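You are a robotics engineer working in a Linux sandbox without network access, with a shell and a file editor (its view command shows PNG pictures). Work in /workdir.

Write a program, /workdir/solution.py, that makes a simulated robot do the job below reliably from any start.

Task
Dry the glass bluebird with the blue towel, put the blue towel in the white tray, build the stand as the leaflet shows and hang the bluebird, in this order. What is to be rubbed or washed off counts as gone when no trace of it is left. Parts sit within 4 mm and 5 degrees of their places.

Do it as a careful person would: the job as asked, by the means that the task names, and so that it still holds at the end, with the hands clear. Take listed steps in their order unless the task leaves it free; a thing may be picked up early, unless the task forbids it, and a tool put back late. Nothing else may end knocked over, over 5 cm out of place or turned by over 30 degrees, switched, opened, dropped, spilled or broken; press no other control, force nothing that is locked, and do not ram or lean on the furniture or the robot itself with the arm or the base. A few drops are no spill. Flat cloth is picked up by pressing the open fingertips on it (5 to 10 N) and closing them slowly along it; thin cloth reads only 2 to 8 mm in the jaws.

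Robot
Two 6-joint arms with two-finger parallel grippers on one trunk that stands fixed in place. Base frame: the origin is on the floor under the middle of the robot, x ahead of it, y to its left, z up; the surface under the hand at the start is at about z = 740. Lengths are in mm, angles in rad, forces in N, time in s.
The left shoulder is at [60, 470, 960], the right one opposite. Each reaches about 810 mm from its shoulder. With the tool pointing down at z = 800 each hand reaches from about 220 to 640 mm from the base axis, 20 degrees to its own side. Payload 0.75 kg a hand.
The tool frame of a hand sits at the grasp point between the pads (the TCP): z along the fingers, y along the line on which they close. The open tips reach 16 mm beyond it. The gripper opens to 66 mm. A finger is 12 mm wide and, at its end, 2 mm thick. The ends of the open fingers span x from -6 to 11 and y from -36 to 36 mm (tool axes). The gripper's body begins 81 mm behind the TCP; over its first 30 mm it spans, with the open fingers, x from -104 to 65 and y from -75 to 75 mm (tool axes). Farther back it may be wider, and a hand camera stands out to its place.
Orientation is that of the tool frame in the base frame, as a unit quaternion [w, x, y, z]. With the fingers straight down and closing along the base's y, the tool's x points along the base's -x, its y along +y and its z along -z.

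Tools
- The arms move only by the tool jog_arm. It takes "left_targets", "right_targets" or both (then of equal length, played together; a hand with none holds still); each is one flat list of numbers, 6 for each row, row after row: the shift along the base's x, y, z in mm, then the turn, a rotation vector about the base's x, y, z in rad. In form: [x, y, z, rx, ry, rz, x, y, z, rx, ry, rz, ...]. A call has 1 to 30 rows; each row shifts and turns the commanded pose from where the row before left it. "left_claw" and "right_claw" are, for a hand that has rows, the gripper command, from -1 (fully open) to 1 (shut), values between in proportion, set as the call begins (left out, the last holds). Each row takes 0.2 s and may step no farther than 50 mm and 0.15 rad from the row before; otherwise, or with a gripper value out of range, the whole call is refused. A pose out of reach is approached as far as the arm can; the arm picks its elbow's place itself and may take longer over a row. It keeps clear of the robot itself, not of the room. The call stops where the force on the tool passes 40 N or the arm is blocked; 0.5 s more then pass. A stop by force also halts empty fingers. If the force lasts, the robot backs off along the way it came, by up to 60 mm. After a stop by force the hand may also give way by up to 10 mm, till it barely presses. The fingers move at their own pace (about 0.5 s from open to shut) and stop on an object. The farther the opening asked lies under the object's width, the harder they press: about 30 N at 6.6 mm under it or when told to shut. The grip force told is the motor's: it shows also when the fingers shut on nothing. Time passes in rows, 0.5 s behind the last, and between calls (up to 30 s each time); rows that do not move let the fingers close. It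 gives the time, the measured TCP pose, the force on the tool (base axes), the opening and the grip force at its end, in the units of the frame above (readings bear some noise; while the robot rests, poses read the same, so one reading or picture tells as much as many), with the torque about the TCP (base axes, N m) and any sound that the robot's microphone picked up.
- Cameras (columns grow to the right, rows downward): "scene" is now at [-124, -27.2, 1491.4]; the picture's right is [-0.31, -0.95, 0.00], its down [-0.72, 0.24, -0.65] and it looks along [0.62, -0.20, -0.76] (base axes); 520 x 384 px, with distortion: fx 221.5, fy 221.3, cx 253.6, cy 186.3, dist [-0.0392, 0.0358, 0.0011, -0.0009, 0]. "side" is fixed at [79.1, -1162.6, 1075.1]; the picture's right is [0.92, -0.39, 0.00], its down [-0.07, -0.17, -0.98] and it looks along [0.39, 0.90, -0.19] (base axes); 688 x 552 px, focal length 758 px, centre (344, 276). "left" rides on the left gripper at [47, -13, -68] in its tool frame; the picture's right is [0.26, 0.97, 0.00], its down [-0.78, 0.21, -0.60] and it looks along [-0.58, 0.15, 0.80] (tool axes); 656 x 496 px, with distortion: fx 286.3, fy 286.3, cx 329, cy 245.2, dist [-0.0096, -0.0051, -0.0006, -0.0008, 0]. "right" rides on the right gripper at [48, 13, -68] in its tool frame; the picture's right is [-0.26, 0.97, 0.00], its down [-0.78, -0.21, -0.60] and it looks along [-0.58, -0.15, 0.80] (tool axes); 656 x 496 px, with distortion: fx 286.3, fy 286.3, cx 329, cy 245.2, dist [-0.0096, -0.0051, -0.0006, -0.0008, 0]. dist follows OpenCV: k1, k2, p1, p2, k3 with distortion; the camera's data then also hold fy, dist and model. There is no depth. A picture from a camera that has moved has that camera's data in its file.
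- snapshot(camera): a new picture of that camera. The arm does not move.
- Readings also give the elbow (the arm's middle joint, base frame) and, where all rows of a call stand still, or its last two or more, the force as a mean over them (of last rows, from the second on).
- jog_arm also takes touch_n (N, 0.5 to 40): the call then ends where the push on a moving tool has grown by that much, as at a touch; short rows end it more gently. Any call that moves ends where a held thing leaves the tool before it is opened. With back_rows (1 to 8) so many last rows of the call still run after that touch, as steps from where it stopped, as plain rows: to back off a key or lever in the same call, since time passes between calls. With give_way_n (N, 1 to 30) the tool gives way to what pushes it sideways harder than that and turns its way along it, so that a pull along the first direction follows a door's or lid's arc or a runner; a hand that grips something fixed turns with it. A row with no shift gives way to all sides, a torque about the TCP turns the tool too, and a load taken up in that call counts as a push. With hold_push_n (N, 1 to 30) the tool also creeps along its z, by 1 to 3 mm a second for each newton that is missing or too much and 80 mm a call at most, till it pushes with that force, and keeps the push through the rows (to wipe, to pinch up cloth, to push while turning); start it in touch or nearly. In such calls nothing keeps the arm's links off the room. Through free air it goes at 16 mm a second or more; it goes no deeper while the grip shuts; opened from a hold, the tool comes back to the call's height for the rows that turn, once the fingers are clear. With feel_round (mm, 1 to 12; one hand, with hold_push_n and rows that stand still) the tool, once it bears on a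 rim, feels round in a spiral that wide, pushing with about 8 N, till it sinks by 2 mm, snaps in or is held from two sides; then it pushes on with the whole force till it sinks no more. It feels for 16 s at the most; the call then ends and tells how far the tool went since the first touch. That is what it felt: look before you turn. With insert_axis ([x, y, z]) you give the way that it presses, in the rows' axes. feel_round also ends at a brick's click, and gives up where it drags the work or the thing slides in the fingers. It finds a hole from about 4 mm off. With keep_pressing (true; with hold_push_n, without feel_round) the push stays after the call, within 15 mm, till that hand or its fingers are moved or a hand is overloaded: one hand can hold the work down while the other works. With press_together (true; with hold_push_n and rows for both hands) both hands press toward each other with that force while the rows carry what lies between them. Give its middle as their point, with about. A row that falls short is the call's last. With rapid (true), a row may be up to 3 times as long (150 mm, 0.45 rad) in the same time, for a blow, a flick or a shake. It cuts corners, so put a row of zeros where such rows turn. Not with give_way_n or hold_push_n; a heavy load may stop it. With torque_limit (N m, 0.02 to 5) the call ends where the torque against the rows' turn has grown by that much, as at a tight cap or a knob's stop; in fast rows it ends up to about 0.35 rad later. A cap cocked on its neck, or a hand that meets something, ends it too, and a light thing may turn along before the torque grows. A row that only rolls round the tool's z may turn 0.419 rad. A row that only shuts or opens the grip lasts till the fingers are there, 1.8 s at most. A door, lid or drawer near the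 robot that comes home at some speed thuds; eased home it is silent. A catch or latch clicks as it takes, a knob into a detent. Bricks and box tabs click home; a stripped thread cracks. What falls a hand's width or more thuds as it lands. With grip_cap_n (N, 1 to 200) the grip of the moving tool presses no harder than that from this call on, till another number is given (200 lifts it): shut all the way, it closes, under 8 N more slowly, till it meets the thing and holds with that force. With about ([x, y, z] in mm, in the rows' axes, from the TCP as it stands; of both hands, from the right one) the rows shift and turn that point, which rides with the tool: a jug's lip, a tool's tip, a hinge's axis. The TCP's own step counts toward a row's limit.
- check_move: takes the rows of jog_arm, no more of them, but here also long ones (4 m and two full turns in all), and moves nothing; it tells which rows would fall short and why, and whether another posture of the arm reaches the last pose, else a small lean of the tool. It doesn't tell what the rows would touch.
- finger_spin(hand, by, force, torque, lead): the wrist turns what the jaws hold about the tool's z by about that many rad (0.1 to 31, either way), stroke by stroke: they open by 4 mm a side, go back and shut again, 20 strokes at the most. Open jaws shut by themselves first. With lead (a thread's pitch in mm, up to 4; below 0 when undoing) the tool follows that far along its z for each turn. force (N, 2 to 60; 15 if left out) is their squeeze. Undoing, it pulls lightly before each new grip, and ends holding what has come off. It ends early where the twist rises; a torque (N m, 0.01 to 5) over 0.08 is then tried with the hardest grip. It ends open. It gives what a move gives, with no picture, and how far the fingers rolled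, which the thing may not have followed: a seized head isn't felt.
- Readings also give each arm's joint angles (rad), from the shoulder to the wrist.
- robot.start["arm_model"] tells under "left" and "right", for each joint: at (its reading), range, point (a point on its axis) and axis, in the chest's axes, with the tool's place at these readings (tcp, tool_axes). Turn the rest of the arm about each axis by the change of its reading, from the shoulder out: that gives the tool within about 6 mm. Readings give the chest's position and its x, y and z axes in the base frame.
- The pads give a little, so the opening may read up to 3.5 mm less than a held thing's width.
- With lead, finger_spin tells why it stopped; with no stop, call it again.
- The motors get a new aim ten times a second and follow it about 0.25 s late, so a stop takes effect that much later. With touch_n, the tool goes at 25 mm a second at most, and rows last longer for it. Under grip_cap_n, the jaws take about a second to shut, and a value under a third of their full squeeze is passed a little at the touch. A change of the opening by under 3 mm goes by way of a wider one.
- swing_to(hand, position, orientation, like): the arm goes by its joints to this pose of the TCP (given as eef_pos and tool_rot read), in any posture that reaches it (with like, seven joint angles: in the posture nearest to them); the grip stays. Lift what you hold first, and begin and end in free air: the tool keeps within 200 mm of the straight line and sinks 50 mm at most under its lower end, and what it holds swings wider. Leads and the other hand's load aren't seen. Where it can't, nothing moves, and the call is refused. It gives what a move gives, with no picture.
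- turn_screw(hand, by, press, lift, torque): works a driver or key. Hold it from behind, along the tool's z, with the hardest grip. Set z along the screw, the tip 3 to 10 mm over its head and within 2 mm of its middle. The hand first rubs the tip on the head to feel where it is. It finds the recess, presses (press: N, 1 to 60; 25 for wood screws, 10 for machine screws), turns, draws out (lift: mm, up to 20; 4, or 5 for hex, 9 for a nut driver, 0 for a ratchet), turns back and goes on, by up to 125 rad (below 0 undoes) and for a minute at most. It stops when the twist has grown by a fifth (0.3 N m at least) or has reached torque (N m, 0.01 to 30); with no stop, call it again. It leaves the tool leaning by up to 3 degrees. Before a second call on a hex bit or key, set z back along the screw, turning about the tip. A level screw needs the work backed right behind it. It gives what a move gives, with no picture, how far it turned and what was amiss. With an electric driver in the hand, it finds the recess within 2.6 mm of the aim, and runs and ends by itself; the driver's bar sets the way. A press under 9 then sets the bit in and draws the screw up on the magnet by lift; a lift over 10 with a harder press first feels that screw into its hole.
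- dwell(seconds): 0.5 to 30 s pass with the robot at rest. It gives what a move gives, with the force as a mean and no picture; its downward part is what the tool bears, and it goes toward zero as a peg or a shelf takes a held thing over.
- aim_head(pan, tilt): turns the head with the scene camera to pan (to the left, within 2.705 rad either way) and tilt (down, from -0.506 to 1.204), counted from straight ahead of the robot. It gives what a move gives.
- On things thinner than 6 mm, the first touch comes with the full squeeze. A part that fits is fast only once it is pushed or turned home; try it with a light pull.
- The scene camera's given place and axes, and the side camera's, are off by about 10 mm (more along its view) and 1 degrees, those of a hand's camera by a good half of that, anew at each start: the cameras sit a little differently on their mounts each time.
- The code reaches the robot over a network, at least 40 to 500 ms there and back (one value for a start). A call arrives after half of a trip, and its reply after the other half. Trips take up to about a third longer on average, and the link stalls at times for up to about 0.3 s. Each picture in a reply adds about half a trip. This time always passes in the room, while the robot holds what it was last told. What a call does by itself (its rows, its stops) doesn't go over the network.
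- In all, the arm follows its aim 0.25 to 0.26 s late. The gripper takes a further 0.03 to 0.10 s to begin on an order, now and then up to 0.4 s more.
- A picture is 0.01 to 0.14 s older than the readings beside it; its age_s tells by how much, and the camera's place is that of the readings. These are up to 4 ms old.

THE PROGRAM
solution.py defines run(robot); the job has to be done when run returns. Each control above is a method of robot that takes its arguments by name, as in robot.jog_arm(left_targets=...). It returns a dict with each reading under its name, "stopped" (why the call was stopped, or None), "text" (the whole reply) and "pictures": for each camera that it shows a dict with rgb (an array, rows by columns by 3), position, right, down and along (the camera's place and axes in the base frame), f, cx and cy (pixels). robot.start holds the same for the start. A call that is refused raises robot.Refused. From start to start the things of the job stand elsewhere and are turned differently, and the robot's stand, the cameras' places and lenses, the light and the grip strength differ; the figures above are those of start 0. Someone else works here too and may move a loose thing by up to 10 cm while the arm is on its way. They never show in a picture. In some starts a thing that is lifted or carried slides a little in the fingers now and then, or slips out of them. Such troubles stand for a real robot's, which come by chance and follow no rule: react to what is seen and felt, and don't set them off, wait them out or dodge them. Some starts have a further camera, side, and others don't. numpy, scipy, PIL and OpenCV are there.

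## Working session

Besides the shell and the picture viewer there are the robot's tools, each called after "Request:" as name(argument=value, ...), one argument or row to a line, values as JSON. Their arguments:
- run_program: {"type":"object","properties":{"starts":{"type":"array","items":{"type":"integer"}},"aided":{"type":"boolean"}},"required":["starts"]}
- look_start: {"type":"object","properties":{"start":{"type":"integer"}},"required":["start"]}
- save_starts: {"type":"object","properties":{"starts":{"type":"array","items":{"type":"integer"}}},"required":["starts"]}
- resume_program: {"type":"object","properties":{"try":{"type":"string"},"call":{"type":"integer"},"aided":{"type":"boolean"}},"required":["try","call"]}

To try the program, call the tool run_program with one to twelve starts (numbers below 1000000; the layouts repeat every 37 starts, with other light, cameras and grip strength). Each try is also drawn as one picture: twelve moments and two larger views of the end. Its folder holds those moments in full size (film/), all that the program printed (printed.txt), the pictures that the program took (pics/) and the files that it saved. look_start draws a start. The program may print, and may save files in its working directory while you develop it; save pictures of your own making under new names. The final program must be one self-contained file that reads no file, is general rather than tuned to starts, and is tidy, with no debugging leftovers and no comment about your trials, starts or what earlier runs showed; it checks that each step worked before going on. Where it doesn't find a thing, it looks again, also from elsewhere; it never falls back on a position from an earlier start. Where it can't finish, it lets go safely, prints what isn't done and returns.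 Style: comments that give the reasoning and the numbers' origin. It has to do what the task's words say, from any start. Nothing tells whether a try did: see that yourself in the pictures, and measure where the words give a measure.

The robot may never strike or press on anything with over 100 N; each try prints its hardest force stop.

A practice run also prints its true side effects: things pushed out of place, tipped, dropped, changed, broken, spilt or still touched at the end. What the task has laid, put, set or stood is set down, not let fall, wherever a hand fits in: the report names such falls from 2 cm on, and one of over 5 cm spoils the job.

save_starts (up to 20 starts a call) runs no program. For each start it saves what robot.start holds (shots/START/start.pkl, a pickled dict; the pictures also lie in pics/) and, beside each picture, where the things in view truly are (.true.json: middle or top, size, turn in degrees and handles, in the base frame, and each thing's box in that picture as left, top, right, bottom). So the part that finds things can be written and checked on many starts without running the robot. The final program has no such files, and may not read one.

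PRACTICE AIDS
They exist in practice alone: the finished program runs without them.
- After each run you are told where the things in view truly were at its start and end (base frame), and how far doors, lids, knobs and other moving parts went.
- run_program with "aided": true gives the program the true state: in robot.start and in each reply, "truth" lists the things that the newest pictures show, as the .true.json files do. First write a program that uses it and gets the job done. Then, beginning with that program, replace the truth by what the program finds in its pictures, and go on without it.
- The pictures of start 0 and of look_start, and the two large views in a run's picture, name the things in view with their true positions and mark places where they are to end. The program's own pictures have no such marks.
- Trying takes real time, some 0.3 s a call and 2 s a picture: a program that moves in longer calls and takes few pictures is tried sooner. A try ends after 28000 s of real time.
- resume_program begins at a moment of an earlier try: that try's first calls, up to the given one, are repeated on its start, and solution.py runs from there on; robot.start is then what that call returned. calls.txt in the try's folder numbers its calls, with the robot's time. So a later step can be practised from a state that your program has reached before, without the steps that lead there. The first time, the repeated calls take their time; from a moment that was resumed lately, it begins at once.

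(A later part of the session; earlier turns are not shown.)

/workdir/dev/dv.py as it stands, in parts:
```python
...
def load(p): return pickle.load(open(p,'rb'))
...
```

```bash
cd /workdir && cat src/d_things_search.py && cat dev/aid.py && cat dev/ed.py && ls runs | tail -12 && cat runs/017_start76/printed.txt
```

```text
# ----------------------------------------------------------------------------------------------
# Searching pictures for a thing, with no guess of where it is
# ----------------------------------------------------------------------------------------------
def on_table(p):
    """The part of the table that the arms can work on."""
    return (p[..., 0] > 190) & (p[..., 0] < 900) & (p[..., 1] > -850) & (p[..., 1] < 560)


def climb(poses, score, steps, rng, keep=60):
    """Random hill climbing from the best of the poses; steps gives each round's spread."""
    values = score(poses)
    for spread in steps:
        best = np.argsort(-values)[:keep]
        poses, values, keep = poses[best], values[best], max(8, int(0.8 * keep))
        d = rng.normal(size=(600 // len(best), len(best), 6)) * spread
        tried = pose(poses[:, :3, 3] + d[..., :3], about(2, d[..., 5]) @ about(1, d[..., 4]) @ about(0, d[..., 3]) @ poses[:, :3, :3])
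        tried = np.concatenate([poses[None], tried])
        values = score(tried.reshape(-1, 4, 4)).reshape(len(tried), -1)
        poses, values = tried[values.argmax(0), np.arange(len(best))], values.max(0)
    return poses[values.argmax()], float(values.max())


class Sight:
    """A view together with the depth at which known things and the other arm cover it."""

    def __init__(self, view, boxes):
        self.view, self.eye = view, view.camera[:3, 3]
        rays = view.ray(np.mgrid[1.5:view.width:4, 1.5:view.height:4].T)
        depth = np.min([np.full(rays.shape[:2], 1e4)] + [box.entry(self.eye, rays, 3.0) for box in boxes], 0)
        for *centre, radius in view.arms:
            along = rays @ (centre - self.eye)
            depth[(along > 0) & (norm(centre - self.eye) ** 2 - along ** 2 < radius ** 2)] = 0
        self.depth = np.where(view.hidden, 0, cv2.resize(depth, (view.width, view.height), interpolation=cv2.INTER_NEAREST))
        self.depth[[0, -1]] = self.depth[:, [0, -1]] = 0

    def read(self, points, image, behind=20.0):
        """The image at the points, and whether these are in sight. What is known hides a point
        unless it lies more than behind past it, for there the colour is that thing's own."""
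        u, v = np.moveaxis(np.clip(self.view.pixel(points) + 0.5, 0, (self.view.width - 1, self.view.height - 1)).astype(int), -1, 0)
        return image[v, u], self.depth[v, u] > np.linalg.norm(points - self.eye, axis=-1) + behind

    def trust(self, points):
        """Flat and far views mislead: things overlap in them, and an error of the camera weighs more."""
        line = self.eye - points
        far = np.linalg.norm(line, axis=-1)
        return ramp(line[..., 2] / far, 0.25, 0.7) * ramp(far, 900, 350)

    def off_brass(self):
        """How many pixels each pixel lies outside (below 0: inside) the brass, glints filled in."""
        brass = ndimage.binary_fill_holes(cv2.GaussianBlur(self.view.colours["brass"], (0, 0), 0.7) > 0.42)
        return np.where(brass, 0.5 - ndimage.distance_transform_edt(brass), ndimage.distance_transform_edt(~brass) - 0.5)

    def hook_misfit(self, cube, rng):
        """A function of hook poses: by how many mm, on average, the hook sticks out of the brass
        and the brass about the cube out of the hook."""
        scale = (cube - self.eye) @ self.view.camera[:3, 2] / self.view.focal[0]
        pixels = np.argwhere((self.off_brass < 0) & (self.depth > norm(cube - self.eye) + 30))[:, ::-1]
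        pixels = pixels[np.linalg.norm(pixels - self.view.pixel(cube), axis=1) * scale < 55]
        pixels = rng.permutation(pixels)[:70].astype(np.float32)

        def misfit(poses):
            centres = at(poses, HOOK_BALLS[:, :3])
            off, seen = self.read(centres, self.off_brass, 0)
            out = np.where(seen, np.clip(off * scale + 0.8 * HOOK_BALLS[:, 3], 0, 8), 1.5).mean(1)
            if not len(pixels):
                return out + 8
            apart = np.linalg.norm(self.view.pixel(centres).astype(np.float32)[:, None] - pixels[:, None], axis=-1)
            return out + np.clip((apart * scale - HOOK_BALLS[:, 3]).min(-1), 0, 6).mean(1)
        return misfit


def colour_at(sights, colour, points, trusts, unseen=0.45):
    """How far the points show a colour class, as a mean over the views that see them."""
    total, weight = 0.03 * unseen, 0.03
    for sight, trust in zip(sights, trusts):
        values, seen = sight.read(points, sight.view.colours[colour.split()[-1]])
        total, weight = total + trust * seen * (1 - values if colour.startswith("not") else values), weight + trust * seen
    return total / weight


def likeness(sights, looks, poses):
    """From 0 to 1; a geometric mean, so that each group of points must agree."""
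    trusts = [sight.trust(at(poses, looks[0][1].mean(0)[None]) * (1, 1, 0) + TABLE * EZ) for sight in sights]
    return np.exp(np.mean([np.log(0.03 + colour_at(sights, colour, at(poses, points), trusts).mean(-1)) for colour, points in looks], 0)) - 0.03


def search(sights, looks, rests, rng, allowed=on_table):
    """The likeliest pose and its likeness. Each guess puts a point of the first group on a pixel
    of its colour."""
    (colour, points), guesses = looks[0], []
    for sight in sights:
        pixels, n = np.argwhere((sight.view.colours[colour] > 0.5) & (sight.depth > 0))[:, ::-1], 1000 + 4000 // len(sights)
        spots = sight.view.on_level(pixels, TABLE + at(rests[0], points)[:, 2].mean())
        # Far pixels cover more of the table, so they are drawn more often.
        chance = sight.trust(spots) * allowed(spots) * sight.read(spots, sight.depth, 0)[1] * ((spots - sight.eye) ** 2).sum(1)
        if chance.any():
            guess = pose(R=about(2, rng.uniform(-np.pi, np.pi, n))) @ rests[rng.integers(len(rests), size=n)]
            offsets = at(guess, points)[np.arange(n), rng.integers(len(points), size=n)]
            spots = sight.view.on_level(rng.choice(pixels, n, p=chance / chance.sum()), TABLE + offsets[:, 2:])
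            guesses.append(shifted(guess, spots - offsets))
    if not guesses:
        return None, 0.0
    size = np.linalg.norm(points - points.mean(0), axis=1).max() + 40
    middle = pose(np.vstack([p for _, p in looks]).mean(0))       # turn about the middle
    best, value = climb(np.vstack(guesses) @ middle, lambda T: likeness(sights, looks, T @ inv(middle)) * allowed(T[:, :3, 3]),
                        [s * size / 120 * vec(1, 1, 0, 0, 0, 1.3 / size) for s in (14, 12, 10, 8, 6, 5, 4, 3, 2, 1.5)], rng)
    return best @ inv(middle), value


def find_cube(sights, rng, allowed):
    """The middle of the hook's cube, which may lie on the table or lean on something, and its likeness."""
    T, value = search(sights, LOOKS["cube"], pose(np.outer((15, 7, 11, 19, 23, 28, 34), EZ)), rng, allowed)
    return (None if T is None else T[:3, 3]), value


# About the middle of its cube.
HOOK_MIDDLE = pose((0, 0, CUBE / 2))
HOOK_BALLS = np.vstack([[(0, 0, CUBE / 2, 7)], [(x, y, CUBE / 2 + z, 3.5) for x in (-3.6, 3.6) for y in (-3.6, 3.6) for z in (-4, 4)],
                        balls_along((0, 0, -3), (0, 0, -16.5), 3.0), *[balls_along(a, b, 1.2, 4.5)[1:] for a, b in zip(WIRE, WIRE[1:])]])
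HOOK_BALLS[:, 2] -= CUBE / 2


def find_hook(sights, cube, rng):
    """The pose in which the hook best explains the brass in close views, and its misfit. It may
    lie, stand or lean in any way, so all turns are tried."""
    misfits = [sight.hook_misfit(cube, rng) for sight in sights]

    def score(poses):
        sunk = np.clip(TABLE - 1.5 - (at(poses, HOOK_BALLS[:, :3])[..., 2] - HOOK_BALLS[:, 3]).min(1), 0, None)
        return -sum(misfit(poses) for misfit in misfits) / len(misfits) - 0.1 * sunk

    best, value = climb(pose(cube + 1.5 * rng.normal(size=(3000, 3)), Rotation.random(3000, rng).as_matrix()), score,
                        [s * vec(1, 1, 1, 0.08, 0.08, 0.08) for s in (3, 2.5, 2.5, 2, 2, 1.5, 1.5, 1, 1, 0.7, 0.7, 0.5, 0.4, 0.3)], rng)
    return best @ inv(HOOK_MIDDLE), -value


def find_towel(sights, step=4):
    """The pose of the largest light blue patch (y along its longer side). A patch that runs out
    of sight has no known middle and does not count."""
    cells = np.mgrid[190:900:step, -700:560:step, TABLE + 10:TABLE + 11].T[0]
    trusts = [sight.trust(cells) for sight in sights]
    blue, open_ = (colour_at(sights, "blue", cells, trusts, unseen) for unseen in (0, 1))
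    labels, count = ndimage.label(ndimage.binary_opening(ndimage.binary_closing(blue > 0.4, iterations=2), iterations=2))
    if not count:
        return None
    cloth = labels == 1 + np.argmax(np.bincount(labels.ravel())[1:])
    rim = ndimage.binary_dilation(cloth, iterations=3) & ~cloth
    if cloth.sum() * step ** 2 < 60 * 80 or np.mean((open_ - blue)[rim] > 0.5) > 0.3:
        return None
    middle, (width, length), angle = cv2.minAreaRect(cells[cloth][:, :2].astype(np.float32))
    return flat(*(cells[cloth][:, :2].mean(0) + middle) / 2, np.radians(angle + 90 * (width > length)))


def bare_up_to(sights, x, y, step=5):
    """The y down to which the table is seen to be bare, from x outward and from y to the right."""
    cells = np.mgrid[x:680:step, y:y - 300:-step, TABLE:TABLE + 1].T[0]
    covered = colour_at(sights, "bare", cells, [sight.trust(cells) for sight in sights], 0) < 0.4
    return y - step * np.sum(np.cumsum(covered.sum(1) * step > 15) == 0)


def glints(view, T, step=0.4):
    """For each pane of the bird at T its brightest small spot, in units of the table's brightness;
    NaN where the pane is out of sight. Dry glass is even, while each bead of water glints."""
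    plane = np.mgrid[-60:55:step, -90:75:step, BIRD_FACE:BIRD_FACE + 1].T[0]
    pixels = view.pixel(at(T, plane))
    face = cv2.GaussianBlur(view.sample(pixels), (0, 0), 0.3 / step)
    spots = cv2.morphologyEx(face, cv2.MORPH_TOPHAT, cv2.getStructuringElement(cv2.MORPH_ELLIPSE, (9, 9))).mean(-1)
    peaks, seen, out = spots == ndimage.maximum_filter(spots, 5), view.sees(pixels, 8), []
    for _, corners in PANES:
        pane = cv2.fillPoly(np.zeros(spots.shape, np.uint8), [np.round((corners[:, :2] - plane[0, 0, :2]) / step).astype(np.int32)], 1)
        inner = cv2.distanceTransform(pane, cv2.DIST_L2, 5) * step > 2.0        # clear of the bright lead
        out.append((spots * peaks)[inner & seen].max() if seen[inner].mean() > 0.8 else np.nan)
    return np.array(out)
import pickle, copy, time, traceback
np.set_printoptions(precision=1,suppress=True,linewidth=170)
LOG=[]; CALLS=[]; TAG=['']; TRACE=[]; RIG=[]
def note(*a): TRACE.append('%5.0f %3d '%(RIG[0].last['clock'] if RIG else 0,len(LOG))+'  '*(len(TAG)-1)+' '.join(str(x) for x in a))
_look=Arm.look
def look(self):
    v=_look(self)
    LOG.append(dict(name=TAG[-1],side=self.side,jpg=cv2.imencode('.png',np.clip(v.rgb*110,0,255).astype(np.uint8))[1],view={k:x for k,x in v.__dict__.items() if k not in('rgb','hidden','maps')},opening=self.opening,
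       value=copy.deepcopy(self.belief.value),parent=dict(self.belief.parent),joints=dict(self.belief.joints),slot=dict(self.belief.slot),P=self.belief.P.astype(np.float32),clock=self.rig.last['clock'],fits=[],
       held=[a.held for a in self.rig.arms],lost=set(self.rig.lost)))
    v.entry=LOG[-1]
    return v
Arm.look=look
_fit=Belief.fit
def fit(self,views,names,*a,**k):
    f=_fit(self,views,names,*a,**k); val=self.changed(f.step); f.names=names; f.logs=[]
    f.moved=gap_between(self.value[names[0]],val[names[0]])
    for v in views:
        if hasattr(v,'entry') and f.count:
            f.logs.append(dict(names=list(names),share=f.share,count=f.count,surprise=f.surprise,camera=self.frame(v.name,val),poses=[self.frame(n,val) for n in names],ok=False)); v.entry['fits'].append(f.logs[-1])
    return f
Belief.fit=fit
_trusted=Rig.trusted
def trusted(self,f,*a):
    ok=_trusted(self,f,*a)
    for l in f.logs: l['ok']=ok
    if f.count: note('fit' if ok else 'NOFIT',f.names[0],'%.2f/%d/%.0f'%(f.share,f.count,f.surprise),'d%.1f/%.1f'%(norm(f.moved[:3]),57*norm(f.moved[3:])))
    return ok
Rig.trusted=trusted
_call=Rig.call
def call(self,name,**a):
    o=_call(self,name,**a)
    if not RIG: RIG.append(self)
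    if o.get('stopped') or 'hear' in o['text'] or 'sound' in o['text']: note('REPLY',o['text'][:300].replace('\n',' '))
    CALLS.append(dict(name=name,tag=TAG[-1],args=a,reply={k:v for k,v in o.items() if k!='pictures'},cmd={x.side:x.command.copy() for x in self.arms},tool={x.side:x.tool for x in self.arms},look=len(LOG)))
    return o
Rig.call=call
def show(x):
    if isinstance(x,Arm): return x.side[0].upper()
    if isinstance(x,(str,int,bool,np.integer)): return str(x)
    if isinstance(x,float): return '%.2f'%x
    if isinstance(x,np.ndarray) and x.shape==(4,4): return '(%.0f,%.0f,%.0f;%.0f)'%(*x[:3,3],np.degrees(yaw_of(x)))
    if isinstance(x,tuple) and len(x)<4: return '<'+','.join(show(y) for y in x)+'>'
    if isinstance(x,Goals): return 'G%d:%.1f'%(len(x.costs),x.costs.min(initial=99))
    return '.'
def traced(cls,name,result=False):
    f=getattr(cls,name)
    def g(self,*a,**k):
        if not result: note(name,*[show(x) for x in a])
        TAG.append(name); t0=time.time()
        try: r=f(self,*a,**k)
        except Trouble as e:
            if not hasattr(e,'noted'): note('TROUBLE',e); e.noted=1
            raise
        finally: TAG.pop()
        if result: note(name,*[show(x) for x in a],'->',show(r),'%.0fs'%(time.time()-t0))
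        return r
    setattr(cls,name,g)
for n in 'survey locate spot_hook take pinch check_hold let_go set_down put_by recover wipe stow_towel place_base drag set_aside line_up insert mount withdraw'.split(): traced(Job,n)
for n in 'wet_panes plan_base best_goal relay spot_towel seated'.split(): traced(Job,n,True)
_choose=Job.choose
def choose(self,name,*a):
    r=_choose(self,name,*a)
    if 'place_base' not in TAG[-1:] and 'plan_base' not in TAG and np.isfinite(r[0]):
        G=kind_of(name).grasps; note('choose',name,show(r),'at',G.poses[int(r[2])][:3,3],'way',G.poses[int(r[2])][:3,2],'close',G.poses[int(r[2])][:3,1],'slant %.2f'%G.slants[int(r[2])])
    return r
Job.choose=choose
_glints=glints
def glints(*a):
    g=_glints(*a); note('glints',' '.join('-' if np.isnan(x) else str(int(100*x)) for x in g)); return g
_line=Arm.line
def line(self,*p,**k):
    _line(self,*p,**k)
    if self.rig.touching or TAG[-1] in ('insert','mount'): note('line miss',gap_between(p[-1],self.tool)[:3],'F',np.round(self.value('wrist_force')),'gap',self.opening)
Arm.line=line
_run=run
def run(robot):
    try: _run(robot)
    except Exception: traceback.print_exc(); note(traceback.format_exc())
    finally:
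        pickle.dump(LOG,open('log.pkl','wb')); pickle.dump(CALLS,open('calls.pkl','wb')); open('trace.txt','w').write('\n'.join(TRACE)+'\n')
        print('clock',RIG[0].last['clock'],'looks',len(LOG))
def sub(p,a,b):
    s=open(p).read(); assert s.count(a)==1,(p,a,s.count(a)); open(p,'w').write(s.replace(a,b))
def between(p,a,b,new):
    s=open(p).read(); i=s.index(a); j=s.index(b,i); open(p,'w').write(s[:i]+new+s[j:])
A='src/a_geom.py'; V='src/c_vision.py'; M='src/d_models.py'; T='src/d_things.py'; S='src/d_things_search.py'; B='src/e_belief.py'; F='src/f_arm.py'; G='src/g_rig.py'; H='src/h_hands.py'; J='src/i_job.py'
015_start68
015_start70
016_start38
016_start41
016_start49
016_start54
017_start76
017_start78
017_start81
017_start82
017_start92
017_start97
Trouble: no hand can get a fitting hold of the hook
Trouble: no hand can get a fitting hold of the hook
Trouble: no hand can get a fitting hold of the hook
Trouble: no hand can get a fitting hold of the hook
Trouble: no hand can get a fitting hold of the hook
Not done: fit the hook; hang the bluebird.
clock 555.3 looks 79
```

```bash
cd /workdir && cat runs/017_start76/trace.txt | cut -c1-170 | awk '$1>240' | head -120
```

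```text
  249  27       fit base 0.90/105/2 d0.3/0.0
  251  28       fit base 0.91/87/0 d0.1/0.0
  253  29       fit base 0.90/79/0 d0.0/0.0
  267  29     line miss [ 7.5 -2.4 -1.8] F [12. 12. -1.] gap 17.4
  267  29     recover
  267  29       let_go R (384,-86,740;166) .
  271  29         line miss [-1.9 -1.5 -4.4] F [-1.  0. -7.] gap 31.5
  271  29   locate base
  278  30     NOFIT base 0.91/237/4 d9.8/7.3
  278  30     NOFIT base 0.91/238/1 d1.4/0.3
  278  30     fit base 0.91/237/4 d9.8/7.3
  278  30   relay hook . -> <G70:11.9,.> 1s
  278  30   relay bar . -> <G118:10.0,.> 1s
  278  30   plan_base . 32.29 -> . 3s
  278  30 mount first upright
  278  30   locate first upright
  287  31       fit holder 1.00/60/1 d0.0/0.0
  287  31       fit first upright 0.87/91/1 d0.7/0.2
  287  31     seated first upright -> True 7s
  287  31   choose first upright <1.07,R,182> at [  3.   -1.7 116. ] way [-0.8  0.4 -0.5] close [-0.5 -0.9  0. ] slant 0.00
  287  31   take R first upright 182
  294  32     fit first upright 0.98/83/2 d0.4/0.2
  296  33     fit first upright 0.99/84/0 d0.0/0.0
  298  34     fit first upright 0.96/75/0 d0.0/0.0
  302  34     line miss [-1.6 -0.5 -5.4] F [ 2.  1. -9.] gap 8.8
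  304  34     line miss [ 0.4 -0.6 -5.2] F [-0. -1. -9.] gap 8.8
  304  34     check_hold R
  304  35       fit first upright 0.94/67/1 d2.5/1.2
  304  35   best_goal R G24:0.0 -> (451,-123,744;-157) 0s
  304  35   insert R . 30.00 . 140
  311  35     check_hold R
  311  36       fit first upright 0.94/67/0 d0.6/0.2
  313  36     line miss [-0.2  1.3 -0. ] F [1. 1. 2.] gap 8.8
  313  36     line_up R . 140
  318  37       fit base 0.90/96/3 d1.2/0.1
  318  37       fit first upright 1.00/45/2 d1.9/0.7
  323  38       fit base 0.86/166/1 d0.1/0.0
  323  38       fit first upright 0.94/72/1 d0.5/0.2
  329  39       fit base 0.96/121/1 d0.2/0.0
  329  39       fit first upright 1.00/46/1 d0.1/0.0
  331  39     line miss [ 0.3 -0.4  0.5] F [1. 1. 3.] gap 8.8
  331  40     fit base 0.95/116/0 d0.1/0.0
  331  40     fit first upright 0.92/48/0 d0.0/0.0
  332  40     line miss [-0.1 -1.2 -1.5] F [2. 4. 2.] gap 8.8
  332  41     fit base 0.95/113/0 d0.1/0.0
  332  41     fit first upright 0.80/50/0 d0.0/0.0
  334  41     line miss [-0.4 -0.4  1.1] F [0. 2. 3.] gap 8.8
  336  41     line miss [1.1 0.6 5.1] F [-5. -9.  8.] gap 8.8
  336  41   let_go R (-76,0,4;0) . base
  339  41     line miss [-0.4 -0.  -3.6] F [ 6. 10. -7.] gap 23.0
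  348  42     fit base 0.89/132/3 d0.2/0.0
  348  42     fit first upright 0.91/88/0 d0.0/0.2
  348  42   seated first upright -> True 7s
  348  42 mount second upright
  348  42   locate second upright
  352  43       fit holder 1.00/62/1 d0.1/0.0
  352  43       fit second upright 0.84/90/0 d0.3/0.1
  352  43     seated second upright -> True 4s
  352  43   choose second upright <1.17,R,183> at [  6.   -3.5 110. ] way [-0.8  0.4 -0.5] close [0.5 0.9 0. ] slant 0.00
  352  43   take R second upright 183
  360  44     fit second upright 0.64/56/0 d0.1/0.1
  362  45     fit second upright 0.56/55/0 d0.1/0.0
  364  46     NOFIT second upright 0.45/55/0 d0.1/0.0
  371  46     line miss [-1.  -0.5 -5.4] F [ 3.  0. -9.] gap 9.2
  373  46     line miss [-0.5 -0.5 -4.7] F [-0. -1. -9.] gap 9.2
  373  46     check_hold R
  373  47       fit second upright 0.57/42/1 d3.4/2.3
  373  47   best_goal R G24:0.0 -> (309,-66,744;-51) 0s
  373  47   insert R . 30.00 . 140
  378  47     check_hold R
  378  48       fit second upright 0.55/40/0 d9.3/3.8
  381  48     line miss [-0.8 -1.6 -2.6] F [-3. -4.  0.] gap 9.2
  381  48     line_up R . 140
  387  49       fit base 0.97/135/3 d0.2/0.0
  387  49       fit second upright 0.88/43/7 d8.2/3.0
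  395  50       fit base 0.95/194/1 d0.1/0.0
  395  50       fit first upright 0.83/47/0 d0.0/0.1
  395  50       fit second upright 0.84/63/9 d1.7/0.7
  398  50     line miss [-0.7 -0.2 -1.1] F [1. 1. 3.] gap 9.2
  398  51     fit base 0.96/184/0 d0.0/0.0
  398  51     NOFIT first upright 0.49/43/0 d0.0/0.0
  398  51     fit second upright 0.83/66/1 d0.2/0.2
  399  51     line miss [-0.6 -0.9 -1.8] F [-5. -2.  3.] gap 9.2
  399  52     fit base 0.96/181/0 d0.0/0.0
  399  52     NOFIT first upright 0.47/43/0 d0.0/0.0
  399  52     fit second upright 0.76/67/0 d0.0/0.1
  401  52     line miss [0.2 0.3 2.2] F [-2. -1.  3.] gap 9.2
  403  52     line miss [0.9 1.3 6. ] F [-1. -1.  8.] gap 9.2
  403  52   let_go R (76,0,4;0) . base
  408  52     line miss [-0.1  1.  -1.7] F [ 8.  6. -8.] gap 23.2
  417  53     fit base 0.91/104/1 d0.1/0.0
  417  53     fit second upright 0.97/91/0 d0.0/0.2
  417  53   seated second upright -> True 7s
  417  53 mount bar
  417  53   locate bar
  421  54     fit bar 0.98/129/0 d0.1/0.0
  421  54   choose bar <5.34,R,2418> at [ 7.7 -3.9  9.2] way [-0.4  0.2 -0.9] close [0.4 0.9 0.1] slant 0.42
  421  54   take R bar 2418
  425  55     fit bar 0.92/90/3 d0.5/0.0
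  428  56     fit bar 0.99/89/1 d0.1/0.0
  430  57     fit bar 0.88/75/1 d0.1/0.0
  436  57     line miss [-3.6  0.2 -8.5] F [22.  0. -6.] gap 15.3
  438  57     line miss [-3.7 -0.2 -8.6] F [-1.  0. -8.] gap 15.3
  438  57     check_hold R
  438  58       fit bar 0.92/87/0 d1.7/3.0
  438  58   best_goal R G4:0.0 -> (380,-94,938;159) 0s
  438  58   insert R . 19.50 . 140
  450  58     check_hold R
  450  59       fit bar 0.84/87/0 d0.2/0.5
  453  59     line miss [ 0.   0.3 -0.4] F [1. 3. 5.] gap 15.3
  453  59     line_up R . 140
  457  60       fit base 1.00/53/0 d0.0/0.0
  457  60       fit first upright 0.78/59/0 d0.0/0.0
  457  60       fit bar 0.90/73/5 d0.8/0.5
  460  61       fit base 0.98/119/2 d0.0/0.0
  460  61       fit first upright 0.81/88/0 d0.1/0.1
  460  61       fit bar 0.97/36/0 d0.1/0.5
  462  62       fit base 0.99/77/0 d0.0/0.0
  462  62       fit first upright 0.70/89/0 d0.0/0.0
  462  62       fit bar 1.00/42/1 d0.1/0.3
```

```bash
cd /workdir && cat runs/017_start76/trace.txt | cut -c1-190 | awk '$1<=240' | grep -v "line miss" | head -90; echo ...; cat runs/017_start76/trace.txt | cut -c1-170 | awk '$1>=485' | head -50; ls runs/017_start76 runs/017_start76/film; cat dev/show.py
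```

```text
    0   0 survey
    8   2   fit left finger-1 0.97/118/0 d0.0/0.0
    9   3   fit left finger-1 0.93/118/0 d0.0/0.0
    9   4   fit base 0.94/128/1 d15.0/0.2
   13   5   NOFIT base 0.96/131/1 d8.0/1.2
   13   5   NOFIT base 0.96/129/1 d13.7/2.4
   13   5   fit base 0.96/130/1 d8.0/1.2
   17   6   fit base 0.99/182/0 d1.0/0.0
   28   8   fit right finger-1 0.97/118/4 d0.0/0.0
   30   9   fit right finger-1 0.94/118/0 d0.0/0.0
   30  10   NOFIT base 0.98/170/1 d4.9/0.3
   30  10   NOFIT base 0.97/171/0 d11.4/2.0
   30  10   fit base 0.98/170/1 d4.8/0.3
   38  11   NOFIT base 0.95/113/2 d1.8/0.1
   38  11   NOFIT base 0.95/112/1 d9.3/0.2
   38  11   fit base 0.95/113/2 d1.7/0.1
   42  12   fit base 0.96/141/1 d0.2/0.0
   46  13   fit base 0.72/76/1 d0.9/0.0
   46  13   fit leaflet 0.98/360/8 d5.7/1.1
   46  13   fit holder 0.82/187/0 d4.0/2.8
   46  13   fit bird 0.85/1158/3 d2.5/1.7
   46  13   fit tray 0.93/296/11 d5.6/1.2
   46  13   fit bar 0.89/347/1 d0.9/1.1
   46  13   spot_towel . -> True 0s
   46  13   spot_hook .
   71  15     fit hook 0.91/146/2 d2.1/3.8
   71  15 wipe 5.00
   71  15   locate towel
   78  16     spot_towel . -> True 0s
   78  16   choose towel <1.67,L,1> at [-3.5  0.  20. ] way [ 0.  0. -1.] close [-0. -1.  0.] slant 0.00
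   78  16   take L towel 1
   78  16     pinch L (-4,0,20;-0)
   98  17   best_goal L G24:0.0 -> (485,165,793;0) 0s
  134  17   put_by L G2:0.0
  134  17     relay towel . -> <G30:5.7,.> 1s
  134  17     best_goal L G30:5.7 -> (323,-5,740;-179) 0s
  134  17     set_down L (323,-5,740;-179)
  142  17       let_go L (323,-5,740;-179) .
  150  17   locate bird
  154  18     fit bird 0.98/248/1 d0.8/0.0
  162  19   fit bird 0.98/248/1 d0.5/0.0
  162  19   glints 4 1 2 0 0 1 0 0 1 0 0 0 2 1
  173  20   fit bird 0.77/248/0 d0.1/0.0
  173  20   glints 1 1 0 0 0 0 0 3 2 2 5 1 0 1
  173  20 wet_panes -> 0 18s
  173  20 stow_towel
  173  20   locate tray
  180  21     fit tray 1.00/69/1 d0.0/0.0
  180  21   locate towel
  188  22     spot_towel . -> True 0s
  188  22   choose towel <1.72,R,0> at [ 3.5 -0.  20. ] way [ 0.  0. -1.] close [0. 1. 0.] slant 0.00
  188  22   take R towel 0
  188  22     pinch R (4,-0,20;180)
  210  23   best_goal R G2:0.0 -> (375,-291,748;-6) 0s
  210  23   set_down R (375,-291,748;-6)
  218  23     let_go R (375,-291,748;-6) .
  227  23   locate tray
  231  24     fit tray 1.00/72/1 d0.0/0.0
  231  24   locate towel
  235  25     spot_towel . -> True 0s
  235  25 place_base
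  235  25   locate base
  239  26     fit base 1.00/204/1 d0.3/0.0
  239  26   relay hook . -> <G66:11.8,.> 1s
  239  26   relay bar . -> <G114:10.0,.> 1s
  239  26   plan_base . inf -> <38.09,.,.> 4s
  239  26   drag 1 .
  239  26     take R base 373
...
  486  69       fit base 0.98/152/1 d0.1/0.0
  486  69       fit first upright 0.88/34/0 d0.0/0.0
  486  69       fit second upright 0.73/86/1 d0.0/0.1
  486  69       fit bar 0.92/53/0 d0.0/0.0
  488  69     line miss [-0.4  0.6 -7.5] F [ 8. 14.  2.] gap 15.3
  488  70     fit base 0.99/151/0 d0.0/0.0
  488  70     fit first upright 0.88/34/0 d0.0/0.0
  488  70     fit second upright 0.72/78/0 d0.0/0.0
  488  70     fit bar 0.89/55/1 d0.0/0.0
  490  70     line miss [-0.7 -0.   0.3] F [ 5. 10. -1.] gap 15.3
  490  71     fit base 0.97/152/0 d0.0/0.0
  490  71     fit first upright 0.86/35/0 d0.0/0.0
  490  71     fit second upright 0.76/82/0 d0.0/0.0
  490  71     fit bar 0.93/54/0 d0.0/0.1
  492  71     line miss [-0.2  0.3  0.6] F [2. 2. 4.] gap 15.3
  494  71     line miss [ 0.6 -0.1  4.6] F [2. 4. 8.] gap 15.3
  494  71   let_go R (0,0,198;0) . base
  498  71     line miss [0.1 0.4 1.6] F [ 0.  0. -7.] gap 29.4
  509  72     fit base 0.94/189/2 d0.2/0.0
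  509  72     fit bar 0.67/101/0 d1.1/0.1
  509  72   seated bar -> True 10s
  509  72 mount hook
  509  72   locate hook
  516  73     NOFIT hook 0.00/79/0 d0.0/0.0
  516  73     spot_hook .
  530  75       fit hook 0.84/142/1 d1.8/1.2
  530  75   relay hook . -> <G17:5.5,.> 0s
  530  75   TROUBLE no hand can get a fitting hold of the hook
  530  75 recover
  530  75 mount hook
  530  75   locate hook
  536  76     fit hook 0.88/77/0 d0.1/0.3
  536  76   relay hook . -> <G17:5.5,.> 0s
  536  76   TROUBLE no hand can get a fitting hold of the hook
  536  76 recover
  536  76 mount hook
  536  76   locate hook
  539  77     fit hook 0.85/78/0 d0.3/0.1
  539  77   relay hook . -> <G17:5.5,.> 0s
  539  77   TROUBLE no hand can get a fitting hold of the hook
  539  77 recover
  539  77 mount hook
  539  77   locate hook
  545  78     fit hook 0.92/64/1 d0.2/0.1
  545  78   relay hook . -> <G17:5.5,.> 0s
  545  78   TROUBLE no hand can get a fitting hold of the hook
  545  78 recover
  545  78 mount hook
  545  78   locate hook
  548  79     fit hook 0.95/83/0 d0.1/0.2
runs/017_start76:
calls.pkl
calls.txt
film
film.png
log.pkl
pics
printed.txt
solution.py
trace.txt

runs/017_start76/film:
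00_0s.png
01_28s.png
02_62s.png
03_85s.png
04_111s.png
05_140s.png
06_184s.png
07_231s.png
08_300s.png
09_360s.png
10_450s.png
11_555s.png
exec(open('/workdir/dev/dv.py').read())
import sys
# usage: show.py RUN cols scale [tags or index ranges a:b]  (draws the fits)
L=load('/workdir/runs/%s/log.pkl'%sys.argv[1]); want=sys.argv[4:]
def pick(k,l):
    for w in want:
        if w==l['name'] or w==str(k): return True
        if ':' in w:
            a,b=w.split(':'); 
            if k in range(len(L))[int(a) if a else None:int(b) if b else None]: return True
    return not want
ims=[]
for k,l in enumerate(L):
    if not pick(k,l): continue
    v,b=relog(l); im=np.clip(v.rgb[...,::-1]*135,0,255).astype(np.uint8).copy(); txt='%d %s %s'%(k,l['name'],l['side'][0])
    for j,f in enumerate(l.get('fits',[])):
        if not os.environ.get('RAW'): draw(v,f['camera'],[(kind_of(n).edges,T) for n,T in zip(f['names'],f['poses'])],im=im,col=(0,255,0) if f['share']>.62 else (0,0,255))
        cv2.putText(im,'%s %.2f/%d/%.0f'%(f['names'][0],f['share'],f['count'],f['surprise']),(5,485-22*j),0,.7,(0,255,255),2)
    ims.append(cv2.putText(im,txt,(5,20),0,.7,(0,0,255),2))
mont(ims,int(sys.argv[2]),sc=float(sys.argv[3]))
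```

```bash
cd /workdir && python dev/show.py 017_start76 3 0.6 13 14 53 54 56 57 72 73 74
```

```text
(no output)
```

View /workdir/dev/m.png

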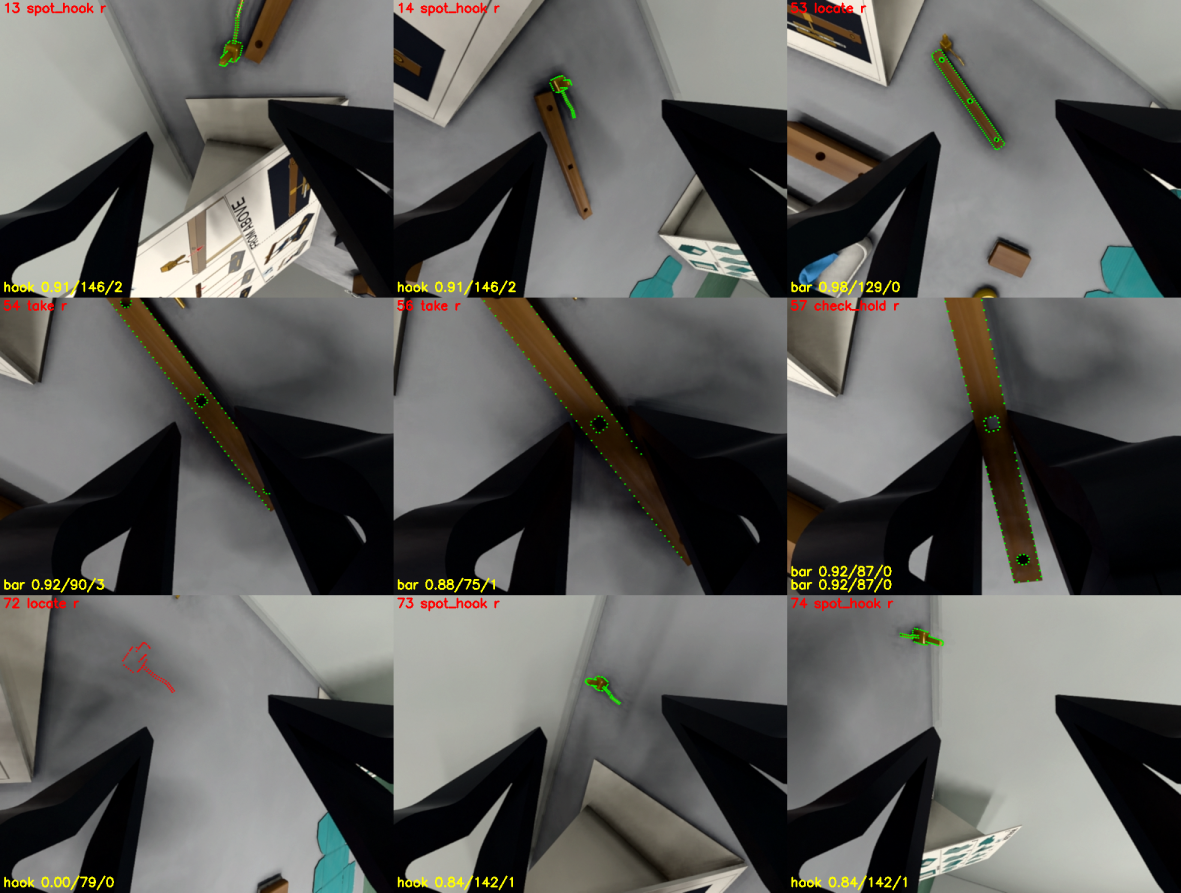

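```bash
cd /workdir && cat runs/017_start82/trace.txt | cut -c1-200 | awk '/mount bar/{f=1} f' | grep -v " fit " | head -70; cat dev/calls.py
```

```text
  446  56 mount bar
  446  56   locate bar
  452  57   choose bar <4.97,R,5173> at [-7.7  3.9  9.2] way [ 0.4 -0.2 -0.9] close [-0.4 -0.9  0.1] slant 0.42
  452  57   take R bar 5173
  457  58     NOFIT bar 0.55/82/4 d0.4/0.0
  457  58     TROUBLE the bar is not where it was
  457  58 recover
  459  58 mount bar
  459  58   locate bar
  463  59   choose bar <4.97,R,5173> at [-7.7  3.9  9.2] way [ 0.4 -0.2 -0.9] close [-0.4 -0.9  0.1] slant 0.42
  463  59   take R bar 5173
  468  60     NOFIT bar 0.53/79/4 d0.2/0.0
  468  60     TROUBLE the bar is not where it was
  468  60 recover
  470  60 mount bar
  470  60   locate bar
  473  61   choose bar <4.97,R,5173> at [-7.7  3.9  9.2] way [ 0.4 -0.2 -0.9] close [-0.4 -0.9  0.1] slant 0.42
  473  61   take R bar 5173
  482  64     NOFIT bar 0.15/85/0 d0.0/0.0
  488  64     line miss [-3.2 -1.  -5.9] F [15.  1. -8.] gap 15.4
  491  64     line miss [-3.6 -0.4 -4.9] F [ 3. -0. -8.] gap 15.4
  491  64     check_hold R
  491  65   best_goal R G4:0.0 -> (410,-61,938;-7) 0s
  491  65   insert R . 19.50 . 140
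  503  65     check_hold R
  506  66     line miss [-0.3  0.3  1.4] F [ 7. 15.  2.] gap 15.4
  506  66     line_up R . 140
  510  67       NOFIT bar 0.47/38/3 d1.3/0.5
  514  68       NOFIT bar 0.45/44/2 d1.1/0.6
  526  71       NOFIT base 0.38/45/0 d0.0/0.0
  526  71       NOFIT second upright 0.46/26/0 d0.0/0.0
  544  75       NOFIT base 1.00/7/0 d0.0/0.0
  549  76     line miss [-0.1 -0.6  0.8] F [5. 8. 2.] gap 15.4
  550  77     line miss [-0.3  0.1  0.9] F [4. 7. 3.] gap 15.4
  553  78     line miss [2.5 1.8 8.1] F [ 4.  9. 13.] gap 15.4
  570  78     TROUBLE the bar did not find its hole
  570  78 recover
  572  78   line miss [ -3.7  -0.3 -20.2] F [ -8. -14.  -3.] gap 15.4
  572  78 mount bar
  572  78   locate base
  577  79   best_goal R G4:0.0 -> (410,-61,938;-7) 0s
  577  79   insert R . 19.50 . 140
  579  79     check_hold R
  582  80     line miss [-0.4  1.4 -0.7] F [10. 17.  1.] gap 15.4
  582  80     line_up R . 140
  597  83       NOFIT second upright 0.43/28/0 d0.0/0.0
  614  85     line miss [ 0.3  0.1 -2.1] F [2. 2. 4.] gap 15.4
  616  86     line miss [-0.7  0.8  0.7] F [5. 8. 1.] gap 15.4
  618  87     line miss [2.8 1.6 8.5] F [ 3.  9. 14.] gap 15.4
  635  87     TROUBLE the bar did not find its hole
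  635  87 recover
  637  87   line miss [ -6.   -1.  -16.8] F [-3. -4. -6.] gap 15.4
  637  87 mount bar
  637  87   locate base
  651  88   best_goal R G4:0.0 -> (410,-61,938;-7) 0s
  651  88   insert R . 19.50 . 140
  653  88     check_hold R
  656  89     line miss [-1.7 -1.3 -3.9] F [ 8. 13.  2.] gap 15.4
  656  89     line_up R . 140
  676  93     line miss [-0.3  0.4  1.5] F [2. 3. 4.] gap 15.4
  677  94     line miss [-0.7 -0.3 -0.8] F [1. 3. 5.] gap 15.4
  680  95     line miss [4.  2.2 8.5] F [ 1.  4. 18.] gap 15.4
  697  95     TROUBLE the bar did not find its hole
  697  95 recover
  699  95   line miss [ -5.8  -1.4 -18.8] F [ 1.  1. -8.] gap 15.4
  699  95 withdraw
  699  95   put_by R G1:0.0
  699  95     relay bar . -> <G0:99.0,.> 0s
  699  95     best_goal R G0:99.0 -> . 0s
  699  95     TROUBLE there is no free place for the bar
import pickle,sys,numpy as np
np.set_printoptions(precision=1,suppress=True,linewidth=170)
C=pickle.load(open('/workdir/runs/%s/calls.pkl'%sys.argv[1],'rb')); t0,t1=map(float,sys.argv[2:4])
for k,c in enumerate(C):
    r=c['reply']
    if t0<=r['clock']<=t1:
        h='left' if 'left_targets' in c['args'] else 'right'
        extra=[l for l in r['text'].split('\n') if not l.startswith(('left_','right_','clock','chest','head'))]
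        print(k,r['clock'],c['tag'],h[0],len(c['args'].get(h+'_targets',[]))//6,c['args'].get(h+'_claw',''),'tool',c['tool'][h][:3,3],'F',r[h+'_wrist_force'],'gap',r[h+'_finger_gap'],r[h+'_grasp_force'],r['stopped'] or '',*extra)
```

```bash
cd /workdir && python - <<'E'
import pickle,numpy as np
np.set_printoptions(precision=1,suppress=True,linewidth=170)
C=pickle.load(open('runs/017_start82/calls.pkl','rb'))
for k,c in enumerate(C):
    r=c['reply']
    if 549<=r['clock']<=580:
        print(k,r['clock'],c['tag'],{a:(v if 'targets' not in a else np.reshape(v,(-1,6)).sum(0)[:3]) for a,v in c['args'].items()},'pos',r['right_eef_pos'],'cmd',c['cmd']['right'][:3,3],'F',r['right_wrist_force'],r['stopped'])
        if 'hold_push_n' in c['args']: print(r['text'][:900])
E
grep -l "hold_push\|did not find\|sticks" runs/*/printed.txt runs/*/calls.txt | head -20
```

```text
179 550.5 insert {'right_targets': array([-0.5,  1. , -3.6])} pos [406.3, -61.3, 966.5] cmd [407.2 -60.9 975.7] F [3.6, 7.2, 3.3] None
180 553.0 insert {'right_targets': array([  0.5,  -0.1, -14.8])} pos [409.0, -59.7, 963.8] cmd [407.7 -61.  960.8] F [4.4, 8.6, 13.0] None
181 570.0 insert {'right_targets': array([0., 0., 0.]), 'hold_push_n': 8, 'feel_round': 4, 'insert_axis': [0, 0, -1]} pos [408.7, -59.6, 963.4] cmd [407.7 -61.  960.8] F [-6.0, -8.2, 10.5] None
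clock: 570.0
left_eef_pos: [389.4, 36.3, 957.4]
left_tool_rot: [-0.615, -0.469, 0.621, -0.13]
left_wrist_force: [6.1, -3.7, -2.1]
left_mean force: [9.41, -5.55, -3.48]
left_wrist_torque: [-0.02, 0.04, -0.05]
left_finger_gap: 32.4
left_grasp_force: 0.1
left_joint angles: [0.559, 0.841, 0.0, 1.129, 1.316, 1.63, 1.585]
left_elbow: [282.4, 330.5, 1118.1]
right_eef_pos: [408.7, -59.6, 963.4]
right_tool_rot: [-0.003, 0.968, -0.058, 0.245]
right_wrist_force: [-6.0, -8.2, 10.5]
right_mean force: [-0.14, 0.21, 11.82]
right_wrist_torque: [-0.26, -0.05, -0.17]
right_finger_gap: 15.4
right_grasp_force: 33.0
right_joint angles: [1.023, 0.485, 0.0, 1.283, -0.473, 1.164, -1.857]
right_elbow: [161.2, -306.6, 1199.2]
right joints allow a turn about the tool's z of: [4.887, -1.222]
the right tool went since the first touch: [-0.4, 0.2, -0.3]
chest position: [-0.2, 0.0, 960.2]
chest axes: [[1.0, 0.0, 0.000
182 572.3 recover {'right_targets': array([-3.9, -0.9, 24.2])} pos [402.2, -61.9, 971.5] cmd [ 406.1  -59.4 1001.1] F [-8.2, -13.7, -3.4] None
183 573.5 locate {'left_targets': array([0., 0., 0.]), 'left_claw': -1.0} pos [402.2, -61.7, 971.6] cmd [ 406.1  -59.4 1001.1] F [-7.2, -13.4, -3.9] None
184 576.9 locate {'left_targets': array([93.4, 44.2, 15.2])} pos [402.4, -61.2, 971.9] cmd [ 406.1  -59.4 1001.1] F [-5.6, -10.4, -3.1] None
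185 579.3 insert {'right_targets': array([ 1.9, -3. ,  9.8])} pos [403.3, -60.7, 970.5] cmd [ 408.   -62.4 1010.9] F [9.3, 16.5, 0.8] None
runs/017_start82/printed.txt
```

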